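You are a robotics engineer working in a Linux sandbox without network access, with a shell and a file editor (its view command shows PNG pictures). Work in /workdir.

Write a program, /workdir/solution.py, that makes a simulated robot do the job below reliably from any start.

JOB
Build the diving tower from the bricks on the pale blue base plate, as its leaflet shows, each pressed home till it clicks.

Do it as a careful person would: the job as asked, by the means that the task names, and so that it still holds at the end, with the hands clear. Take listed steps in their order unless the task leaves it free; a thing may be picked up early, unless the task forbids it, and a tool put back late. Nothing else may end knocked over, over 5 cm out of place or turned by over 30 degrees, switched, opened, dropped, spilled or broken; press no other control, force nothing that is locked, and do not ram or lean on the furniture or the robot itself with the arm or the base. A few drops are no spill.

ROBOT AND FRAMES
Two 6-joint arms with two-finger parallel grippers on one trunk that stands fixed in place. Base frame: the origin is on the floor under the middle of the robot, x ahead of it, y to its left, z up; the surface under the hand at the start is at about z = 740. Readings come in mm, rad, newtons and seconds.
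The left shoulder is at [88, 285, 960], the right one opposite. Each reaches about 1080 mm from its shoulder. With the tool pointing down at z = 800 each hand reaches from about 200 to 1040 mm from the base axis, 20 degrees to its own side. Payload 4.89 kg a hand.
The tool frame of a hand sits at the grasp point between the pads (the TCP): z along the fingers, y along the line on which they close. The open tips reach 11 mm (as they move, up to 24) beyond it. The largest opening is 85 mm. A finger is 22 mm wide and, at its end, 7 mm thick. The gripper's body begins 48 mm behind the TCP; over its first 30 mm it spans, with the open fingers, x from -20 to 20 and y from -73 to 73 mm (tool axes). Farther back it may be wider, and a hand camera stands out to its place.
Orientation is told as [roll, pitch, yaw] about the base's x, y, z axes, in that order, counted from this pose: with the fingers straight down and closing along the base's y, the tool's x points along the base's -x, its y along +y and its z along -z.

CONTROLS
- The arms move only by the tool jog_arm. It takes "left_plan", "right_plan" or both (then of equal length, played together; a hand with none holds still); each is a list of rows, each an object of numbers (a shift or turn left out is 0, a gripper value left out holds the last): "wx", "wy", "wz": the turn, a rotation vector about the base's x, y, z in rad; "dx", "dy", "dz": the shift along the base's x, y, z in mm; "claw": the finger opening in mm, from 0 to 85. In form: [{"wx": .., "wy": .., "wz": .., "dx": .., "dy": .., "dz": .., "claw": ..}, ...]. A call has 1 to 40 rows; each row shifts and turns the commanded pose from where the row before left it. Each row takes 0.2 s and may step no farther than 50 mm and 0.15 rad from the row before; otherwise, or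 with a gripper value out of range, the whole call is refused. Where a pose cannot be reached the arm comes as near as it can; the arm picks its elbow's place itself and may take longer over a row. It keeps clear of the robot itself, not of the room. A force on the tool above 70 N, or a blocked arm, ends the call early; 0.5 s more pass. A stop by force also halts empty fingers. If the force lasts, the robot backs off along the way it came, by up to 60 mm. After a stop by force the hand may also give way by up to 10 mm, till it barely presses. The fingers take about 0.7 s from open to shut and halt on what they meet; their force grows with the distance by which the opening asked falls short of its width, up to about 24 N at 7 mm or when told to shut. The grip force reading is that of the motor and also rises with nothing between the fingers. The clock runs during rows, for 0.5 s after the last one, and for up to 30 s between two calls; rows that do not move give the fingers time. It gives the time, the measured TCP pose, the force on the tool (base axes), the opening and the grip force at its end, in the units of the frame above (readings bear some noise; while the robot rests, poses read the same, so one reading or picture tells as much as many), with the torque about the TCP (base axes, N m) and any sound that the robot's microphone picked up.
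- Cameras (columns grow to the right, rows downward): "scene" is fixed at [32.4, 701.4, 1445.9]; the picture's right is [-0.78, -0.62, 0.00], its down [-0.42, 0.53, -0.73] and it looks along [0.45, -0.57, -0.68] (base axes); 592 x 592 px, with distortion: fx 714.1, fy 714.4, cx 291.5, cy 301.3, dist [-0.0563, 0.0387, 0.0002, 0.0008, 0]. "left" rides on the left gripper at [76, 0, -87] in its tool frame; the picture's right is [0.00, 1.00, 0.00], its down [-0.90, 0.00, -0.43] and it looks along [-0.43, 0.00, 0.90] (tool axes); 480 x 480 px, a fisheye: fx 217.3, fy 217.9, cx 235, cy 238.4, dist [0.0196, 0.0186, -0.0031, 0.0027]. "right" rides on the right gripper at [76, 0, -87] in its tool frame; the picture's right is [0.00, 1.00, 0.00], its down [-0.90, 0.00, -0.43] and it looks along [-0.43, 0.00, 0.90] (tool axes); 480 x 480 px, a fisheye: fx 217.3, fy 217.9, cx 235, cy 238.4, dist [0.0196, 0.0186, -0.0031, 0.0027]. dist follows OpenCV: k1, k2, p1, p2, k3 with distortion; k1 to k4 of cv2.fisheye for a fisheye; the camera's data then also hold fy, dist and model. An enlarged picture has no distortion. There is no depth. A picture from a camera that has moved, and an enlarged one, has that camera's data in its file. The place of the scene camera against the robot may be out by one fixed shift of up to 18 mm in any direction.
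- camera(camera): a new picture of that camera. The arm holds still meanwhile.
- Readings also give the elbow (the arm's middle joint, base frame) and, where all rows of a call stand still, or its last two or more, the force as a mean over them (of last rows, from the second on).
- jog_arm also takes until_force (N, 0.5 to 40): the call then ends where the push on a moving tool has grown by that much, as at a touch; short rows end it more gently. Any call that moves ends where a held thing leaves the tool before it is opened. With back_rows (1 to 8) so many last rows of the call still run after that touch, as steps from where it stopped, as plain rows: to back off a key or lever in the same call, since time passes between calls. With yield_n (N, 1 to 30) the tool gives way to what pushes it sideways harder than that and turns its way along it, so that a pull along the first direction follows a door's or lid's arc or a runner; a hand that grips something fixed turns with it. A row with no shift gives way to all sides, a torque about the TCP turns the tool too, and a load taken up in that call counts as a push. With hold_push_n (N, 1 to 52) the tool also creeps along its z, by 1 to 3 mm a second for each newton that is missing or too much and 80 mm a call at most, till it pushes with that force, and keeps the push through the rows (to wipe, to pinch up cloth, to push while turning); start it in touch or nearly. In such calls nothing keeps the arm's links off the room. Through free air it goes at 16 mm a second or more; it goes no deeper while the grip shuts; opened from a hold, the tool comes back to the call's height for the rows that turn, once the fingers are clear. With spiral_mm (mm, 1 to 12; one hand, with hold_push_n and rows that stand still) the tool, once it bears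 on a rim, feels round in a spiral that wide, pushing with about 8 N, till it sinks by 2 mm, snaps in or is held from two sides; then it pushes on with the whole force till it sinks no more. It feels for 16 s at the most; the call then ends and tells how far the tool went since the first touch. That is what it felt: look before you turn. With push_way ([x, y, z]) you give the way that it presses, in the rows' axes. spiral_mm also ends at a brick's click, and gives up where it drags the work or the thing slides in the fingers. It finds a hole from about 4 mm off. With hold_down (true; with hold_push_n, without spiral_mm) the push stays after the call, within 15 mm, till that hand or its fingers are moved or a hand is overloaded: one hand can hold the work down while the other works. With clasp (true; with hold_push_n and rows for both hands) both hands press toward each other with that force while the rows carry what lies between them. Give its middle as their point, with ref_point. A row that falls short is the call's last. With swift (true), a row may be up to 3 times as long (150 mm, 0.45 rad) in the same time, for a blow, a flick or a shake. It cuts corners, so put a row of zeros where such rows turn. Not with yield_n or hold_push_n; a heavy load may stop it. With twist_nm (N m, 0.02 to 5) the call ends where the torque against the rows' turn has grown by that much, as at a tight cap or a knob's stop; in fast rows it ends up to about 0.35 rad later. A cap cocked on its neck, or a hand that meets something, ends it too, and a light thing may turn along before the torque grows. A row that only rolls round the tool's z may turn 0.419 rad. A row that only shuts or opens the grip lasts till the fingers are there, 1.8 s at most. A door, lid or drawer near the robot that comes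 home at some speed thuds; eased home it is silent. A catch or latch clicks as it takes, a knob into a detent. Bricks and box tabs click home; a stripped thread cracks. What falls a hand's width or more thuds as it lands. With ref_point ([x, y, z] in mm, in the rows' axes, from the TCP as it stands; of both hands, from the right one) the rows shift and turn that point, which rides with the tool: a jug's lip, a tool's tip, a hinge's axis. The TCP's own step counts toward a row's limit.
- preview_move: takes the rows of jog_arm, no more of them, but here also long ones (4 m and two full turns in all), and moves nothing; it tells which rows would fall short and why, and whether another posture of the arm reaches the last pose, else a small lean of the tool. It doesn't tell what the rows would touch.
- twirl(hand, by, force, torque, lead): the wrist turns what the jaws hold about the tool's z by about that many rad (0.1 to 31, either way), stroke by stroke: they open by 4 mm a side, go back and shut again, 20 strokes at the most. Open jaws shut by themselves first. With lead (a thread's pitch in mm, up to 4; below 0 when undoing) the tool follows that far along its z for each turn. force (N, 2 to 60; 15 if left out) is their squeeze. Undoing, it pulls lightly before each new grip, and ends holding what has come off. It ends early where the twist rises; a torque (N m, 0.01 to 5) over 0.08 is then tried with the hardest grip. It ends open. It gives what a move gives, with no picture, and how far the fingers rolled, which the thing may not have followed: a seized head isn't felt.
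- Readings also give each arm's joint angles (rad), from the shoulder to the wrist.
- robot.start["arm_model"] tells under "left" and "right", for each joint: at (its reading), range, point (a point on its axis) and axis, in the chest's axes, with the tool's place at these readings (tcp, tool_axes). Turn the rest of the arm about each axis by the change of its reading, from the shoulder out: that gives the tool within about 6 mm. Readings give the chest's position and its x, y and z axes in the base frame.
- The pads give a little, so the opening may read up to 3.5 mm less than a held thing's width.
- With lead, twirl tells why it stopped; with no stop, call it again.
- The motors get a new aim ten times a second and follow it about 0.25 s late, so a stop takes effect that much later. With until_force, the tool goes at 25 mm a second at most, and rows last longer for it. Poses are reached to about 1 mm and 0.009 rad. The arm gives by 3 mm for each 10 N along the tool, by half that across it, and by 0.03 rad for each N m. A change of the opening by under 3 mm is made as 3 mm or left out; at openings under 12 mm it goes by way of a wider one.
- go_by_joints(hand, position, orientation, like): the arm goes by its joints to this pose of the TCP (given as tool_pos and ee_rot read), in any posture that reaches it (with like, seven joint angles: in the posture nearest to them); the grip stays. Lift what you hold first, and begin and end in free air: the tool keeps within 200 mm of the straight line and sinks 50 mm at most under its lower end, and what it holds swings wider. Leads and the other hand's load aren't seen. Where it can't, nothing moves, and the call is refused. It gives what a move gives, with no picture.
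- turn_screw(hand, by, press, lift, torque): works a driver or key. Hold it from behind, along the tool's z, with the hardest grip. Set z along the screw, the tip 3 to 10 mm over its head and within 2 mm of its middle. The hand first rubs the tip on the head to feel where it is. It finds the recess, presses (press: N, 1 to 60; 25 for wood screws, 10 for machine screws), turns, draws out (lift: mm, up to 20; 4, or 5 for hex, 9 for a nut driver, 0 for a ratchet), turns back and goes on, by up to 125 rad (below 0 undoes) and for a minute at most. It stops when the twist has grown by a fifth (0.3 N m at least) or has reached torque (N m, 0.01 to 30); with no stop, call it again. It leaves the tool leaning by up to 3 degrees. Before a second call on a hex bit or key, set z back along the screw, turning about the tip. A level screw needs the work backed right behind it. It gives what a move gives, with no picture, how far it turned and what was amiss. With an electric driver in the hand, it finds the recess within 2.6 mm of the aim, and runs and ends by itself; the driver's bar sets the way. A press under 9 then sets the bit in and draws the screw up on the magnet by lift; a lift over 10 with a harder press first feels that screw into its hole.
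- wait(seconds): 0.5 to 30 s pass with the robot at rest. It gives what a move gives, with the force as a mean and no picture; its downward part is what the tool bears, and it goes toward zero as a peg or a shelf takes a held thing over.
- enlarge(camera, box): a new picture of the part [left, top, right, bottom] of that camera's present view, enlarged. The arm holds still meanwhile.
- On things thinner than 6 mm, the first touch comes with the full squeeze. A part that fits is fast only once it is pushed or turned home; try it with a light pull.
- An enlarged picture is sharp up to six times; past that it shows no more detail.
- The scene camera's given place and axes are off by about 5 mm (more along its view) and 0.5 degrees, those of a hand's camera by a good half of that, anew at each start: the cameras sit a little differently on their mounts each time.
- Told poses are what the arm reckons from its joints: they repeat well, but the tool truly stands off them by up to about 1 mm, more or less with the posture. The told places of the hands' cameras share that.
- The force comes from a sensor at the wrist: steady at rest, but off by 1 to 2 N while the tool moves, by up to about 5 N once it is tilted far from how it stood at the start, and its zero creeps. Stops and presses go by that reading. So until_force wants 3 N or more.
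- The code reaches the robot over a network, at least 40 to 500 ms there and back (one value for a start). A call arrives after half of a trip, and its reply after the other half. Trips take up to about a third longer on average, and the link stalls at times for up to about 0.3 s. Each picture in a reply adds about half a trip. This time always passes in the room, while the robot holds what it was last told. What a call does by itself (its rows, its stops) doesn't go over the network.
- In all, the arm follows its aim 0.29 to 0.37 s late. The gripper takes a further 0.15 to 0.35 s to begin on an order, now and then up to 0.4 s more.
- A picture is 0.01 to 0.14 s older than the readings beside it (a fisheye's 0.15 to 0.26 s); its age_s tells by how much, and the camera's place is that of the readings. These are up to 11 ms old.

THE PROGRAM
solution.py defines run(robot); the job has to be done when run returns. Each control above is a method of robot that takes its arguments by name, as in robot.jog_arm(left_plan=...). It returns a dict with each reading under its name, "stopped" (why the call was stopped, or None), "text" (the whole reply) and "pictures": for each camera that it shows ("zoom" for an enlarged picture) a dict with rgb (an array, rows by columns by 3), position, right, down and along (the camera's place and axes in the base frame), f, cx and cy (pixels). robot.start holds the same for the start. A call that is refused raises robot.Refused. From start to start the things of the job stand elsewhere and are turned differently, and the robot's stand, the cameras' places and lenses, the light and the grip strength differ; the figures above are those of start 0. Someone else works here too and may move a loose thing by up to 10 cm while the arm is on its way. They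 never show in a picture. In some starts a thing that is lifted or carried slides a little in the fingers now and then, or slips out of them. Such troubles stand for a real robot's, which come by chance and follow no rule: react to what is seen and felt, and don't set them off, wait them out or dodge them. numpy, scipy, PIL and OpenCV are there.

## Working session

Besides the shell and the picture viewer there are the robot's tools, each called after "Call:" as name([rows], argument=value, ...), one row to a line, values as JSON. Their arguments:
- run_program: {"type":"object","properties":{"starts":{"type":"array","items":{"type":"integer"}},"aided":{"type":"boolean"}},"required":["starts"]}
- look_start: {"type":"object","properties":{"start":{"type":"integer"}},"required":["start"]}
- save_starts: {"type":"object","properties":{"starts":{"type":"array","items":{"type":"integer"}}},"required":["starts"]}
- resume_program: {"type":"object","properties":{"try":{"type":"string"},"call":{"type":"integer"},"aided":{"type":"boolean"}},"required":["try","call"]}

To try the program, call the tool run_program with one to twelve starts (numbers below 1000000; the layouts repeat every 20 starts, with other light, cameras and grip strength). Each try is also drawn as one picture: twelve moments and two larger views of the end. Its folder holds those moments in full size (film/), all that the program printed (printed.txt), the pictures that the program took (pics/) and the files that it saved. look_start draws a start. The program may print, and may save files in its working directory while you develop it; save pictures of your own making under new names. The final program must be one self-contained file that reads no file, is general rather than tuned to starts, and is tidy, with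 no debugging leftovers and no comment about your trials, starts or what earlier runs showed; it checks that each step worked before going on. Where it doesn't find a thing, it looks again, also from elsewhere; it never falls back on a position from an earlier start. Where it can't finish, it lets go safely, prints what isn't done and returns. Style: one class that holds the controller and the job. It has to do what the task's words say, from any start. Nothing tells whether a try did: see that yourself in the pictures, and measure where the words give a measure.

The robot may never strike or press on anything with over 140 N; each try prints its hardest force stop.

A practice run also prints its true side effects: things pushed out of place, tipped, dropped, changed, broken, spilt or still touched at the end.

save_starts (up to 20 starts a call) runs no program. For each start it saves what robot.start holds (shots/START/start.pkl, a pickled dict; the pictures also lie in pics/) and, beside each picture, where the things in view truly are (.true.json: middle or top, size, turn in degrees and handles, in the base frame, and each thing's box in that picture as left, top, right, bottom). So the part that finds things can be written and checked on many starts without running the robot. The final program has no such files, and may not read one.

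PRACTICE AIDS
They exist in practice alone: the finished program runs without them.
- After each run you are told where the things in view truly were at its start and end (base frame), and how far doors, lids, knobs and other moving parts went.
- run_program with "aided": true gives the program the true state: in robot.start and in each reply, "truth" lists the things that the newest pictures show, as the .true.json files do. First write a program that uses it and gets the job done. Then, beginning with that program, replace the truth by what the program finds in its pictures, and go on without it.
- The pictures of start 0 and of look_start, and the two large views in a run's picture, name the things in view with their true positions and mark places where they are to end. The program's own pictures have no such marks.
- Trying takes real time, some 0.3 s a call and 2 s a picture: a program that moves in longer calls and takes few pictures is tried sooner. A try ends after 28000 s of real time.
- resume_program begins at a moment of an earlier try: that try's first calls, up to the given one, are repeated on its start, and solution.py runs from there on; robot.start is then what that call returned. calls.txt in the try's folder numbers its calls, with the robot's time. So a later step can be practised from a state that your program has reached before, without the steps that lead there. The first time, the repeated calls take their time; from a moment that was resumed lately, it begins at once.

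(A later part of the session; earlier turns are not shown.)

```bash
cd /workdir/dev; ls -la; wc -l part1.py part2.py dbg.py x_tumble.py; cat mk.sh; cat part1.py
```

```text
total 17976
drwxr-xr-x 2 agent agent    4096 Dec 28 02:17 .
drwxr-xr-x 7 agent agent    4096 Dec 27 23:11 ..
-rw-r--r-- 1 agent agent    3287 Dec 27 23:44 calib.pkl
-rw-r--r-- 1 agent agent    3654 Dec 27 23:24 collect.py
-rw-r--r-- 1 agent agent     142 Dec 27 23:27 data.py
-rw-r--r-- 1 agent agent    5103 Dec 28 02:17 dbg.py
-rw-r--r-- 1 agent agent    1329 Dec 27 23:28 geo.py
-rw-r--r-- 1 agent agent 5356648 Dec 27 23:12 leaf.png
-rw-r--r-- 1 agent agent    1630 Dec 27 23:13 lib0.py
-rw-r--r-- 1 agent agent  584795 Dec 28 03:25 m.png
-rwxr-xr-x 1 agent agent     252 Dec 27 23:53 mk.sh
-rw-r--r-- 1 agent agent     627 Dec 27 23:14 mont.py
-rw-r--r-- 1 agent agent    2123 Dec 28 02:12 newvis.py
-rw-r--r-- 1 agent agent   33280 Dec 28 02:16 part1.py
-rw-r--r-- 1 agent agent   25633 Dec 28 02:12 part1_v1.py
-rw-r--r-- 1 agent agent   35799 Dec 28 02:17 part2.py
-rw-r--r-- 1 agent agent   30932 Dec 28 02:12 part2_v1.py
-rw-r--r-- 1 agent agent    2365 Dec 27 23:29 ring.py
-rw-r--r-- 1 agent agent 3334811 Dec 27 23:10 scenes0.png
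-rw-r--r-- 1 agent agent 3200250 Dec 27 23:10 scenes12.png
-rw-r--r-- 1 agent agent 1072060 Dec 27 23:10 scenes18.png
-rw-r--r-- 1 agent agent 3344014 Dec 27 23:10 scenes6.png
-rw-r--r-- 1 agent agent   69079 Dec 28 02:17 sol.py
-rw-r--r-- 1 agent agent     621 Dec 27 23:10 summ.py
-rw-r--r-- 1 agent agent    1851 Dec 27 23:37 t1.py
-rw-r--r-- 1 agent agent     551 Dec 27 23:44 t2.py
-rw-r--r-- 1 agent agent    1383 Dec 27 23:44 t3.py
-rw-r--r-- 1 agent agent     872 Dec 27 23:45 t4.py
-rw-r--r-- 1 agent agent    1631 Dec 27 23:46 t5.py
-rw-r--r-- 1 agent agent     625 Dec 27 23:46 t6.py
-rw-r--r-- 1 agent agent    1269 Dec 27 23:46 t7.py
-rw-r--r-- 1 agent agent     713 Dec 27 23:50 t8.py
-rw-r--r-- 1 agent agent    1338 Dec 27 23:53 t9.py
-rw-r--r-- 1 agent agent 1173065 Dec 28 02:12 towers.pkl
-rw-r--r-- 1 agent agent     256 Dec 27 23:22 truth.py
-rw-r--r-- 1 agent agent    5569 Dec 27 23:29 vis.py
-rw-r--r-- 1 agent agent    1309 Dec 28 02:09 vw.py
-rw-r--r-- 1 agent agent     840 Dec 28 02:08 x_prev.py
-rw-r--r-- 1 agent agent    1117 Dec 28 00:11 x_spiral.py
-rw-r--r-- 1 agent agent    2836 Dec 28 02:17 x_tumble.py
  676 part1.py
  649 part2.py
   84 dbg.py
   55 x_tumble.py
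 1464 total
#!/bin/bash
cd /workdir/dev; cat part1.py part2.py > sol.py
if [ "$1" = final ]; then cp sol.py ../solution.py; else cat sol.py dbg.py $1 > ../solution.py; fi
python3 -c "import ast;ast.parse(open('/workdir/solution.py').read())"; wc -l ../solution.py
"""Builds the diving tower on the pale blue base plate, in the order of its leaflet.

Pieces are found by their studs and measured by fitting their edges in the hand cameras'
pictures. Each one is aligned with its seat by sight, pressed till it clicks and checked.

Lengths are in mm, angles in rad, poses are 4 x 4 matrices. A piece's frame sits in the middle
of its underside, with z up and x along its length (down the slope of a sloped brick). A hand's
frame sits at the TCP, with y along the line of closing and z from the fingers to the wrist.
"""
import heapq
import re
from collections import Counter
from functools import lru_cache
from itertools import product
from types import SimpleNamespace as Record

import cv2
import numpy as np
from scipy.optimize import least_squares
from scipy.sparse.csgraph import connected_components
from scipy.spatial import ConvexHull, cKDTree
from scipy.spatial.transform import Rotation

PITCH, BRICK, PLATE, STUD, SLOPE_LIP, PLAY = 16.0, 19.2, 6.4, 4.2, 7.0, 0.25
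STUD_RIMS = (2.9, 4.63)
TABLE = 740.0
UPRIGHT = 0.6       # A piece that is tilted by more than this has tumbled.
DIRECTIONS = 12     # So many directions of edges are told apart in a search.

# Studs along, studs across, height of the body.
SHAPES = {
    "base plate": (10, 6, PLATE),
    "2x6 plate": (6, 2, PLATE),
    "2x3 plate": (3, 2, PLATE),
    "2x4 brick": (4, 2, BRICK),
    "2x2 brick": (2, 2, BRICK),
    "slope": (2, 2, BRICK),
}

# The leaflet's steps: colour, shape, first column and first row in its view from above,
# height over the base plate, and how many of the piece's columns have studs under them.
STEPS = (
    ("white", "2x4 brick", 0, 0, 0, 4),
    ("red", "2x4 brick", 0, 0, BRICK, 4),
    ("white", "2x4 brick", 0, 0, 2 * BRICK, 4),
    ("yellow", "2x6 plate", 0, 0, 3 * BRICK, 4),
    ("red", "slope", 0, 0, 3 * BRICK + PLATE, 2),
    ("red", "2x4 brick", 0, 4, 0, 4),
    ("yellow", "2x6 plate", 0, 4, BRICK, 4),
    ("orange", "2x3 plate", 7, 4, 0, 3),
    ("green", "2x2 brick", 8, 0, 0, 2),
    ("green", "slope", 8, 0, BRICK, 2),
)
HUES = {"red": 2, "orange": 18, "yellow": 36, "green": 130, "blue": 205}

SIDES = {"left": 1, "right": -1}
WRIST = 242.0               # From the TCP to the wrist.
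WRIST_LINK = 100.0          # From the wrist to the end of the forearm.
WRIST_OFFSET = 134.0        # From the wrist to the arm's plane.
NEAR, FAR = 305.0, 900.0    # The wrist's range from the arm's base.
TWIST = 2.8                 # How far the hand may turn against the arm.
STIFFNESS = 2.8             # N for each mm that the arm gives along the tool.


# ---------------------------------------------------------------- geometry

def frame(shift=(0, 0, 0), turn=(0, 0, 0)):
    pose = np.eye(4)
    pose[:3, :3] = Rotation.from_rotvec(turn).as_matrix()
    pose[:3, 3] = shift
    return pose


def spin(angle):
    return frame(turn=(0, 0, angle))


def apply(pose, points):
    return np.asarray(points, float) @ pose[:3, :3].T + pose[:3, 3]


def inverse(pose):
    return np.linalg.inv(pose)


def norm(vectors):
    return np.linalg.norm(vectors, axis=-1)


def turn_between(start, end):
    return Rotation.from_matrix(end[:3, :3] @ start[:3, :3].T).as_rotvec()


def tilt_of(pose):
    return np.arccos(np.clip(pose[2, 2], -1, 1))


def heading(pose):
    return np.arctan2(pose[1, 0] - pose[0, 1], pose[0, 0] + pose[1, 1])


def lifted(pose, height):
    return frame((0, 0, height)) @ pose


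def backed(pose, way):
    return pose @ frame((0, 0, way))


def apart(model, first, second, axes=3):
    """How far a model's corners lie apart at two poses."""
    return norm((apply(first, model.corners) - apply(second, model.corners))[:, :axes]).max()


def wrap(angle):
    return (angle + np.pi) % (2 * np.pi) - np.pi


def prism(profile, axis, half, spacing):
    """A convex profile, drawn out by +-half along an axis: its planes and points on its edges."""
    corners = np.array([np.insert(np.array(p, float), axis, s * half) for s in (-1, 1) for p in profile])
    planes = np.unique(ConvexHull(corners).equations.round(6) + 0.0, axis=0)
    n = len(profile)
    ends = [(s + i, s + (i + 1) % n) for s in (0, n) for i in range(n)] + [(i, n + i) for i in range(n)]
    edges = []
    for a, b in corners[np.array(ends)]:
        count = int(np.ceil(norm(b - a) / spacing))
        faces = planes[np.argsort(abs(planes @ np.append((a + b) / 2, 1)))[:2], :3]
        edges += [np.r_[a + (b - a) * (k + 0.5) / count, (b - a) / norm(b - a), faces.ravel()] for k in range(count)]
    return Record(planes=planes, edges=np.array(edges), corners=corners)


def rectangle(left, right, bottom, top):
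    return [(left, bottom), (right, bottom), (right, top), (left, top)]


def moved_edges(pose, edges):
    """Rows of point, tangent and the two face normals, carried into another frame."""
    rows = (edges.reshape(-1, 4, 3) @ pose[:3, :3].T).reshape(-1, 12)
    rows[:, :3] += pose[:3, 3]
    return rows


def moved_planes(pose, solids):
    return [planes @ inverse(pose) for planes in solids]


def distance(points, solids):
    """About how far each point lies outside the nearest of some convex solids."""
    return np.min([(points @ p[:, :3].T + p[:, 3]).max(1) for p in solids] + [np.full(len(points), 1e3)], axis=0)


def hidden(points, eye, solids):
    """Which points have one of the solids between them and the eye."""
    rays = eye - points
    blocked = np.zeros(len(points), bool)
    for planes in solids:
        rate = rays @ planes[:, :3].T + 1e-9
        cross = -(points @ planes[:, :3].T + planes[:, 3] + 0.3) / rate
        blocked |= np.where(rate < 0, cross, 0).max(1).clip(0) < np.where(rate > 0, cross, 1).min(1).clip(None, 1)
    return blocked


@lru_cache(None)
def piece_model(shape):
    along, across, height = SHAPES[shape]
    a, b = along * PITCH / 2 - PLAY, across * PITCH / 2 - PLAY
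    profile = rectangle(-a, a, 0, height)
    if shape == "slope":
        profile[2:3] = [(a, SLOPE_LIP), (0, height)]
    body = prism(profile, 1, b, 1.5 if along < 10 else 2.5)
    grid = np.array(list(product(range(1 if shape == "slope" else along), range(across))))
    studs = np.c_[(grid - [(along - 1) / 2, (across - 1) / 2]) * PITCH, np.full(len(grid), height + STUD)]
    angles = np.linspace(0, 2 * np.pi, 16 if along < 10 else 10, endpoint=False)
    rims = [np.r_[stud + [r * x, r * y, 0], -y, x, 0, 0, 0, 1, (x, y, 0) if r == STUD_RIMS[1] else (0, 0, 1)]
            for stud in studs for r in STUD_RIMS for x, y in zip(np.cos(angles), np.sin(angles))]
    low, high = studs.min(0) - STUD_RIMS[1], studs.max(0) + STUD_RIMS[1]
    crown = prism(rectangle(low[0], high[0], height, height + STUD), 1, high[1], 4)
    return Record(edges=np.vstack([body.edges, rims]), body=[body.planes], grid=grid, studs=studs,
                  corners=body.corners, size=np.array([2 * a, 2 * b, height]), centre=np.array([0, 0, height / 2]),
                  solids=[body.planes, crown.planes], skin=np.vstack([body.edges[::2, :3], crown.edges[:, :3]]))


def seat(index):
    """Where the piece of a step belongs, in the base plate's frame. Slopes fall toward column 0."""
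    _, shape, column, row, level, _ = STEPS[index]
    along, across, _ = SHAPES[shape]
    return frame(((column + along / 2 - 5) * PITCH, (3 - row - across / 2) * PITCH, PLATE + level), (0, 0, np.pi))


@lru_cache(None)
def tower_model(count):
    """The base plate with the pieces of the first so many steps on it."""
    parts = [(np.eye(4), piece_model("base plate"))] + [(seat(i), piece_model(STEPS[i][1])) for i in range(count)]
    body = [p for pose, part in parts for p in moved_planes(pose, part.body)]
    studs = np.vstack([apply(pose, part.studs) for pose, part in parts])
    return Record(edges=np.vstack([moved_edges(pose, part.edges) for pose, part in parts]), body=body,
                  studs=studs[distance(studs, body) > 1], centre=np.array([0, 0, PLATE]),
                  solids=[p for pose, part in parts for p in moved_planes(pose, part.solids)],
                  skin=np.vstack([apply(pose, part.skin) for pose, part in parts]))


def tip_reach(width):
    """How far the fingertips reach beyond the TCP at an opening."""
    return np.sqrt(57 ** 2 - (width / 2 - 5.7) ** 2) - 32.8


@lru_cache(None)
def gripper_model(width):
    y, z = width / 2, -tip_reach(width)
    elbow = (min(62 + width / 5.5, 74), 66 + width / 4)
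    fingers = [(rectangle(y, y + 7, z, z + 39), 11), (rectangle(y + 7, y + 14, z + 6.5, z + 45), 7.5),
               ([(y + 2, z + 40), (y + 28, z + 45), (y + 33, z + 50), elbow, (elbow[0] - 5, elbow[1] + 9), (9, 85)], 13),
               ([(y, z + 42), (y + 13, z + 46), (22, 85), (7, 80)], 19)]
    parts = [prism([(side * a, b) for a, b in profile], 0, half, 5) for profile, half in fingers for side in (-1, 1)]
    parts += [prism(rectangle(-15, 15, 48, 100), 1, 38, 10), prism(rectangle(-38, 55, 85, 250), 1, 38, 15),
              prism(rectangle(-100, -67, 85, 120), 1, 13, 8)]
    return Record(solids=[p.planes for p in parts], sight=[p.planes for p in parts[:-2]],
                  skin=np.vstack([p.edges[:, :3] for p in parts]), tips=np.vstack([p.corners for p in parts[:2]]))


@lru_cache(None)
def pad_model():
    """The outline of the open fingers' pads, as the hand's camera sees it."""
    pads = [prism(rectangle(side * 42.55, side * 49.5, -9.5, 26), 0, 9.5, 1) for side in (-1, 1)]
    edges = np.vstack([pad.edges for pad in pads])
    x, y, z = edges[:, :3].T
    outline = (z < -9.4) | (z < 24) & (abs(y) < 43) & (x > 0)
    return Record(edges=edges[outline], body=[pad.planes for pad in pads], studs=(), centre=np.zeros(3))


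@lru_cache(None)
def leaflet_model():
    """The room to be kept free for the leaflet, which leans back from its foot."""
    block = prism([(0, 0), (400, 0), (400, 290), (140, 290)], 1, 900, 2000)
    return Record(solids=[block.planes], skin=block.corners)


@lru_cache(None)
def table_model():
    """The layer over the table in which a piece may lie unseen."""
    layer = prism(rectangle(-900, 900, -50, 16), 1, 900, 2000)
    return Record(solids=[layer.planes], skin=layer.corners)


def laid(model, pose):
    """A pose, shifted so that the model rests on the level z = 0 with its centre over the origin."""
    return frame((*-apply(pose, model.centre)[:2], -apply(pose, model.skin)[:, 2].min())) @ pose


@lru_cache(None)
def rests(shape):
    """The poses in which a piece can come to lie."""
    model, turns = piece_model(shape), [(0, 0, 0), (np.pi, 0, 0)]
    if model.size[2] > PLATE:
        turns += [(np.pi / 2, 0, 0)] + [(0, -np.pi / 2, 0)] * (shape != "2x2 brick")
    if shape == "slope":
        turns += [(-np.pi / 2, 0, 0), (0, np.pi - np.arctan2(BRICK + STUD - SLOPE_LIP, 1.5 * PITCH - STUD_RIMS[1]), 0)]
    return [laid(model, frame(turn=turn)) for turn in turns]


@lru_cache(None)
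def grips(shape):
    """The ways to hold an upright piece: the hand's pose in the piece's frame, and what speaks against it."""
    length, breadth, height = piece_model(shape).size
    tips = 4.5 if shape == "slope" else 8.0 if height > PLATE else 1.8
    room = int(length / 2 - 10) // 4
    options = []
    for quarter, shift, lean in product(range(4), range(-4 * room, 4 * room + 1, 4), (0, -0.2, 0.2, -0.38, 0.38)):
        if quarter % 2 == 0 or (shift == 0 and length < 70 and shape != "slope"):
            width = length if quarter % 2 else breadth
            pose = frame((shift, 0, tips + 11 * abs(np.sin(lean)))) @ spin(quarter * np.pi / 2) @ frame(turn=(0, lean, 0))
            cost = 50 * abs(lean) + 5 * (width > breadth)
            options.append(Record(pose=backed(pose, tip_reach(width)), width=width, cost=cost, rest=None))
    return options


def best_hold(model, hand, width, verticals):
    """Where a hand that is turned so holds most of a piece, clear of the table with each of some verticals.

    Gives the hand's pose in the piece's frame and the area held.
    """
    across = np.array(list(product(np.arange(-50, 51, 2.5), (0,), np.arange(-50, 51, 2.5))))
    places = model.centre + apply(hand, across)
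    skin = gripper_model(round(width)).skin + (0, 0, tip_reach(width))
    for up in verticals:
        lowest = (apply(hand, skin) @ up - np.minimum(1.5 + 0.12 * skin[:, 2], 10)).min()
        places = places[places @ up + lowest > (model.skin @ up).min()]
    places = places[distance(places, model.solids) < 6]
    local = (model.skin - places[:, None]) @ hand[:3, :3]
< truncated lines 342-465 >
...[keep], off_rim[keep]
    return edges[~hidden(edges[:, :3], eye, model.body + moved_planes(inverse(pose), view.blockers + list(blockers)))]


def find_edges(view, edges, reach):
    """For each model edge point: its normal in the picture, the way to the real edge, and that edge's quality."""
    pixels = view.pixels(edges[:, :3])
    along = view.pixels(edges[:, :3] + 0.1 * edges[:, 3:6]) - pixels
    along /= norm(along)[:, None] + 1e-12
    normal = along[:, ::-1] * [-1, 1]
    span = int(np.ceil(2.5 * reach)) + 2
    offsets = np.arange(-span, span + 1.0)
    samples = (pixels[:, None] + offsets[:, None] * normal[:, None]).astype(np.float32)
    gx, gy = (cv2.remap(g, samples, None, cv2.INTER_LINEAR) for g in (view.gx, view.gy))
    across, aslant = (((gx * d[:, None, :1] + gy * d[:, None, 1:]) ** 2).sum(-1) for d in (normal, along))
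    strength = np.sqrt(across)
    quality = (across - 2 * aslant).clip(0) / (across + (2.5 * view.noise) ** 2 + 1e-12)
    peak = (strength[:, 1:-1] >= strength[:, :-2]) & (strength[:, 1:-1] > strength[:, 2:])
    merit = peak * (quality * np.sqrt(strength) * np.exp(-0.5 * (offsets / reach) ** 2))[:, 1:-1]
    row, best = np.arange(len(edges)), merit.argmax(1) + 1
    before, at, after = strength[row, best - 1], strength[row, best], strength[row, best + 1]
    way = offsets[best] + (0.5 * (before - after) / np.minimum(before - 2 * at + after, -1e-9)).clip(-0.5, 0.5)
    return pixels, normal, way, quality[row, best] * (merit[row, best - 1] > 0)


def fit(view, model, pose, reaches=(2, 1.5, 1.2, 1, 0.7, 0.5, 0.4, 0.3), slack=(20, 20, 20, 0.3, 0.3, 0.5), blockers=()):
    """Draws a pose onto the edges in a view. The score is the share of the model's edges that are found.

    reaches: how far to search in each round; slack: how far the pose may be off, along and about the base's axes.
    """
    first, stiffness, score = pose, 1 / np.array(slack) ** 2, 0.0
    for number, reach in enumerate(reaches):
        if number % 3 == 0:
            seen = visible_edges(view, model, pose, blockers)
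        centre = apply(pose, model.centre)
        depth = (centre - view.eye) @ view.camera[:3, 2]
        if len(seen) < 30 or depth < 40:
            return Record(pose=pose, score=0.0)
        scale = view.f / depth
        spread = max(reach * scale, 1.0)
        edges = moved_edges(pose, seen)
        pixels, normal, way, quality = find_edges(view, edges, 1.5 * spread)
        by_shift = np.column_stack([((view.pixels(edges[:, :3] + 0.1 * e) - pixels) * normal).sum(1) * 10 for e in np.eye(3)])
        jacobian = np.c_[by_shift, np.cross(edges[:, :3] - centre, by_shift)]
        strayed = np.r_[centre - apply(first, model.centre), turn_between(first, pose)]
        change = np.zeros(6)
        for width in (1, 0.7, 0.5, 0.5):
            weighted = jacobian.T * quality / (1 + ((way - jacobian @ change) / (width * spread)) ** 2) ** 2 / (3 * spread) ** 2
            change = np.linalg.solve(weighted @ jacobian + np.diag(stiffness), weighted @ way - stiffness * strayed)
        pose = frame(centre + change[:3], change[3:]) @ frame(-centre) @ pose
        score = np.mean(quality * np.exp(-0.5 * ((way - jacobian @ change) / max(0.3 * scale, 0.8)) ** 2))
    return Record(pose=pose, score=float(score))


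def best_fit(view, model, guesses, enough=1.0, **options):
    best = Record(pose=None, score=-1.0)
    for guess in guesses:
        best = max(best, fit(view, model, guess, **options), key=lambda found: found.score)
        if best.score >= enough:
            break
    return best


def edge_maps(view, spread):
    """For edges of each direction, how sure it is that one runs within some pixels of each pixel."""
    xx, yy, xy = (a.sum(-1) for a in (view.gx * view.gx, view.gy * view.gy, view.gx * view.gy))
    disc = cv2.getStructuringElement(cv2.MORPH_ELLIPSE, (2 * int(spread / 2) + 1,) * 2)
    grid = np.dstack(np.meshgrid(*(np.arange(n, dtype=np.float32) for n in xx.shape[::-1])))
    maps = []
    for angle in np.arange(DIRECTIONS) * np.pi / DIRECTIONS:
        normal = np.float32([-np.sin(angle), np.cos(angle)])
        across = normal[0] ** 2 * xx + normal[1] ** 2 * yy + 2 * normal.prod() * xy
        quality = (3 * across - 2 * (xx + yy)).clip(0) / (across + (4 * view.noise) ** 2 + 1e-12)
        beside = np.maximum(*(cv2.remap(across, grid + side * normal, None, cv2.INTER_LINEAR) for side in (-1, 1)))
        maps.append(cv2.GaussianBlur(cv2.dilate(quality * (across > 0.8 * beside), disc), (0, 0), max(spread / 2, 0.6)))
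    return np.array(maps) - np.mean(maps, axis=0)


def match(view, maps, edges, shifts):
    """How well edges agree with a view at each of many shifts."""
    pixels = view.pixels(edges[:, :3] + shifts.mean(0))
    along = view.pixels(edges[:, :3] + shifts.mean(0) + 0.1 * edges[:, 3:6]) - pixels
    direction = np.rint(np.arctan2(along[:, 1], along[:, 0]) * DIRECTIONS / np.pi).astype(int) % DIRECTIONS
    pixels = np.rint(view.pixels(shifts[:, None] + edges[:, :3])).astype(int).clip(0, np.array(maps.shape[:0:-1]) - 1)
    return maps[direction, pixels[..., 1], pixels[..., 0]].mean(1)


def nudged(view, model, pose, blockers=(), reach=7):
    """A pose, shifted on the level to where its edges agree best with a view."""
    edges = moved_edges(pose, visible_edges(view, model, pose, blockers))
    if len(edges) < 30:
        return pose
    steps = np.arange(-reach, reach + 0.1, 0.7)
    shifts = np.array(list(product(steps, steps, (0,))))
    maps = edge_maps(view, 0.6 * view.f / norm(pose[:3, 3] - view.eye))
    return frame(shifts[match(view, maps, edges[::len(edges) // 700 + 1], shifts).argmax()]) @ pose


def stud_peaks(view, height):
    """Where the view shows the rings of studs, as points on a level plane."""
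    cell = 0.6
    rows, columns = view.rgb.shape[:2]
    middle = view.pixels(view.eye + view.camera[:3, 2])
    rays = np.array([[*(np.array(c) - middle) / view.f, 1] for c in product((0, columns), (0, rows))]) @ view.camera[:3, :3].T
    ground = rays[:, :2] * ((view.eye[2] - height) / np.maximum(-rays[:, 2:], 0.05))
    low, high = view.eye[:2] + ground.min(0).clip(-450, 450), view.eye[:2] + ground.max(0).clip(-450, 450)
    xs, ys = np.arange(low[0], high[0] + 20, cell), np.arange(low[1], high[1] + 20, cell)
    plane = np.stack(np.broadcast_arrays(xs[:, None], ys[None], height), -1)
    top = cv2.remap(view.rgb, view.pixels(plane).astype(np.float32), None, cv2.INTER_LINEAR, borderMode=cv2.BORDER_REPLICATE)
    gx, gy = gradients(top, 0.7)
    xx, yy, xy = (cv2.GaussianBlur(a.sum(-1), (0, 0), 0.7) for a in (gx * gx, gy * gy, gx * gy))
    y, x = np.mgrid[-9:10, -9:10] * cell
    radius, angle = np.hypot(x, y), 2 * np.arctan2(y, x)
    ring = ((radius > 2.3) & (radius < 5)) / np.maximum(radius, 1)
    ring /= ring.sum()
    total = xx + yy + 0.02 ** 2
    response = cv2.filter2D((xx - yy) / total, -1, ring * np.cos(angle)) + cv2.filter2D(2 * xy / total, -1, ring * np.sin(angle))
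    peaks = (response == cv2.dilate(response, np.ones((15, 15)))) & (response > 0.42)
    points, strength = plane[peaks], response[peaks]
    keep = in_picture(view, points) & ~hidden(points, view.eye, view.blockers)
    points, strength = points[keep], strength[keep]
    span = norm(points[:, None] - points[None])
    echo = (strength[None] > strength[:, None]) & (span < 10) | (strength[None] > strength[:, None] + 0.12) & (span < 13.5)
    return points[~echo.any(1)]


def stud_groups(view, height, known=()):
    """Studs that stand next to each other, with their places on a common grid; large groups first."""
    points = stud_peaks(view, height)
    if len(known):
        rays = known - view.eye
        points = points[cKDTree(view.eye + rays * (height - view.eye[2]) / rays[:, 2:]).query(points)[0] > 4]
    steps = points[None, :, :2] - points[:, None, :2]
    linked = (norm(steps) > 10) & (norm(steps) < 19.5)
    labels = connected_components(linked)[1] if len(points) else np.array([])
    groups = []
    for label in set(labels):
        members = np.flatnonzero(labels == label)
        if len(members) < 2:
            continue
        links = steps[members][linked[members]]
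        angle = np.angle(np.exp(4j * np.arctan2(links[:, 1], links[:, 0])).sum()) / 4
        local = steps @ spin(angle)[:2, :2]
        square = linked & (abs(local).min(-1) < 0.4 * abs(local).max(-1))
        queue = [members[square[members].sum(1).argmax()]]
        cells = {queue[0]: np.zeros(2, int)}
        for i in queue:
            for j in np.flatnonzero(square[i]):
                if j not in cells:
                    cells[j] = cells[i] + np.rint(local[i, j] / norm(local[i, j])).astype(int)
                    queue.append(j)
        if len(queue) > 1:
            groups.append(Record(points=points[queue], cells=np.array([cells[i] for i in queue]), angle=angle))
    return sorted(groups, key=lambda group: -len(group.points))


def pose_from_studs(view, studs, points, angle):
    """The pose that puts a model's studs where they are seen, for a piece that lies about level on the table."""
    def placed(v):
        return frame(v[:3], (v[3], v[4], 0)) @ spin(v[5])

    def misfit(v):
        seen = view.pixels(apply(placed(v), studs)) - view.pixels(points)
        return np.r_[seen.ravel() * norm(points[0] - view.eye) / view.f / 0.5, (v[2] - TABLE - 4) / 4, v[3:5] / 0.15]

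    start = points.mean(0) - apply(spin(angle), studs.mean(0))
    return placed(least_squares(misfit, np.r_[start[:2], TABLE + 4, 0, 0, angle], loss="soft_l1", max_nfev=12).x)


def placings(view, group, shape, turns, limit):
    """Poses at which a shape's studs cover most of a group's, with the share that they cover."""
    model, options = piece_model(shape), []
    for turn in range(turns):
        cells = np.rint(group.cells @ spin(turn * np.pi / 2)[:2, :2]).astype(int)
        size = model.grid.max(0)
        for corner in product(*(range(cells[:, k].min() - size[k], cells[:, k].max() + 1) for k in (0, 1))):
            inside = ((cells >= corner) & (cells <= size + corner)).all(1)
            if inside.sum() >= max(2, 0.5 * len(cells), min(0.5 * len(model.grid), 8)):
                options.append((inside, model.studs[(cells[inside] - corner) @ [size[1] + 1, 1]], turn))
    options.sort(key=lambda option: -option[0].sum())
    return [(pose_from_studs(view, studs, group.points[inside], group.angle + turn * np.pi / 2), inside.mean())
            for inside, studs, turn in options[:limit] if inside.sum() >= options[0][0].sum() - 1]


def colour_of(view, model, pose):
    """The colour of a piece, judged by its most vivid part, since glare washes out the rest."""
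    mask = np.zeros(view.rgb.shape[:2], np.uint8)
    top = model.corners[model.corners[:, 2] > 1] * [0.85, 0.85, 1]
    cv2.fillConvexPoly(mask, cv2.convexHull(view.pixels(apply(pose, top)).clip(-2e3, 2e3).astype(np.int32)), 1)
    samples = cv2.blur(view.rgb, (3, 3))[mask > 0][None]
    if samples.size < 60:
        return None
    hsv = cv2.cvtColor(samples, cv2.COLOR_RGB2HSV)[0].astype(float)
    vivid = hsv[:, 1] >= np.percentile(hsv[:, 1], 70)
    hue, saturation, _ = cv2.cvtColor(np.median(samples[0][vivid], axis=0).astype(np.float32)[None, None] / 255, cv2.COLOR_RGB2HSV)[0, 0]
    name = min(HUES, key=lambda key: abs(wrap(np.radians(hue - HUES[key]))))
    return name if saturation > (0.2 if name in ("green", "blue") else 0.4) else "white"


def rocked(pose, model, angle):
    """A pose, and the same pose tipped to each side about the studs."""
    pivot = model.studs.mean(0)
    turns = ((0, 0, 0), (0, angle, 0), (0, -angle, 0), (angle, 0, 0), (-angle, 0, 0))
    return [pose @ frame(pivot, turn) @ frame(-pivot) for turn in turns]


def recognise(view, group):
    """The piece that a group of studs belongs to, or None."""
    best, merit = None, 0.0
    for shape in list(SHAPES)[1:]:
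        model = piece_model(shape)
        for guess, share in placings(view, group, shape, 4 if shape == "slope" else 2, 4):
            found = best_fit(view, model, rocked(guess, model, 0.2), enough=0.7)
            colour = colour_of(view, model, found.pose)
            wanted = any(step[:2] == (colour, shape) for step in STEPS)
            if wanted and found.score > 0.45 and found.score * (1 + share) > merit:
                best, merit = Record(colour=colour, shape=shape, pose=found.pose, score=found.score), found.score * (1 + share)
    return best


def climb_grid(view, model, found, **options):
    """Makes sure that a fit isn't off by whole studs."""
    while True:
        shifts = ((PITCH, 0, 0), (-PITCH, 0, 0), (0, PITCH, 0), (0, -PITCH, 0))
        other = best_fit(view, model, [found.pose @ frame(shift) for shift in shifts], reaches=(1, 0.7, 0.5, 0.3), **options)
        if other.score < found.score + 0.01:
            return found
        found = other


def hunt(view, colour, shape, spots):
    """The best fit of a piece in a view, whichever way up it lies on one of some spots."""
    model, best = piece_model(shape), Record(colour=colour, shape=shape, pose=None, score=0.0)
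    spots = spots[in_picture(view, spots) & ~hidden(spots, view.eye, view.blockers)]
    if len(spots):
        maps = edge_maps(view, 2 * view.f / norm(spots.mean(0) - view.eye))
        tiles = np.unique(np.floor((spots - spots.min(0)) / 90), axis=0, return_inverse=True)[1].ravel()
        for rest in rests(shape):
            guesses = []
            for tile, turn in product(range(tiles.max() + 1), np.linspace(0, 2 * np.pi, 48, endpoint=False)):
                places = spots[tiles == tile]
                pose = frame(places.mean(0), (0, 0, turn)) @ rest
                edges = moved_edges(pose, visible_edges(view, model, pose, ()))
                if len(edges) >= 30:
                    scores = match(view, maps, edges[::len(edges) // 80 + 1], places - places.mean(0))
                    guesses.append((scores.max(), frame(places[scores.argmax()], (0, 0, turn)) @ rest))
            for _, guess in sorted(guesses, key=lambda guess: -guess[0])[:4]:
                found = fit(view, model, guess)
                if found.score > best.score and colour_of(view, model, found.pose) == colour:
                    best.pose, best.score = found.pose, found.score
    return best


def find_plate(view, count):
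    """The base plate with so many pieces on it, wherever it stands in a view."""
    model, best = tower_model(count), Record(pose=None, score=0.0)
    for group in stud_groups(view, TABLE + 18)[:2]:
        guesses = [pose for pose, _ in placings(view, group, "base plate", 2, 6)] if len(group.points) > 12 else []
        for turn in (0, np.pi) if guesses and count else (0,) if guesses else ():
            found = climb_grid(view, model, best_fit(view, model, [pose @ spin(turn) for pose in guesses]))
            if found.score > best.score and (count or colour_of(view, piece_model("base plate"), found.pose) == "blue"):
                best = found
    return best
```

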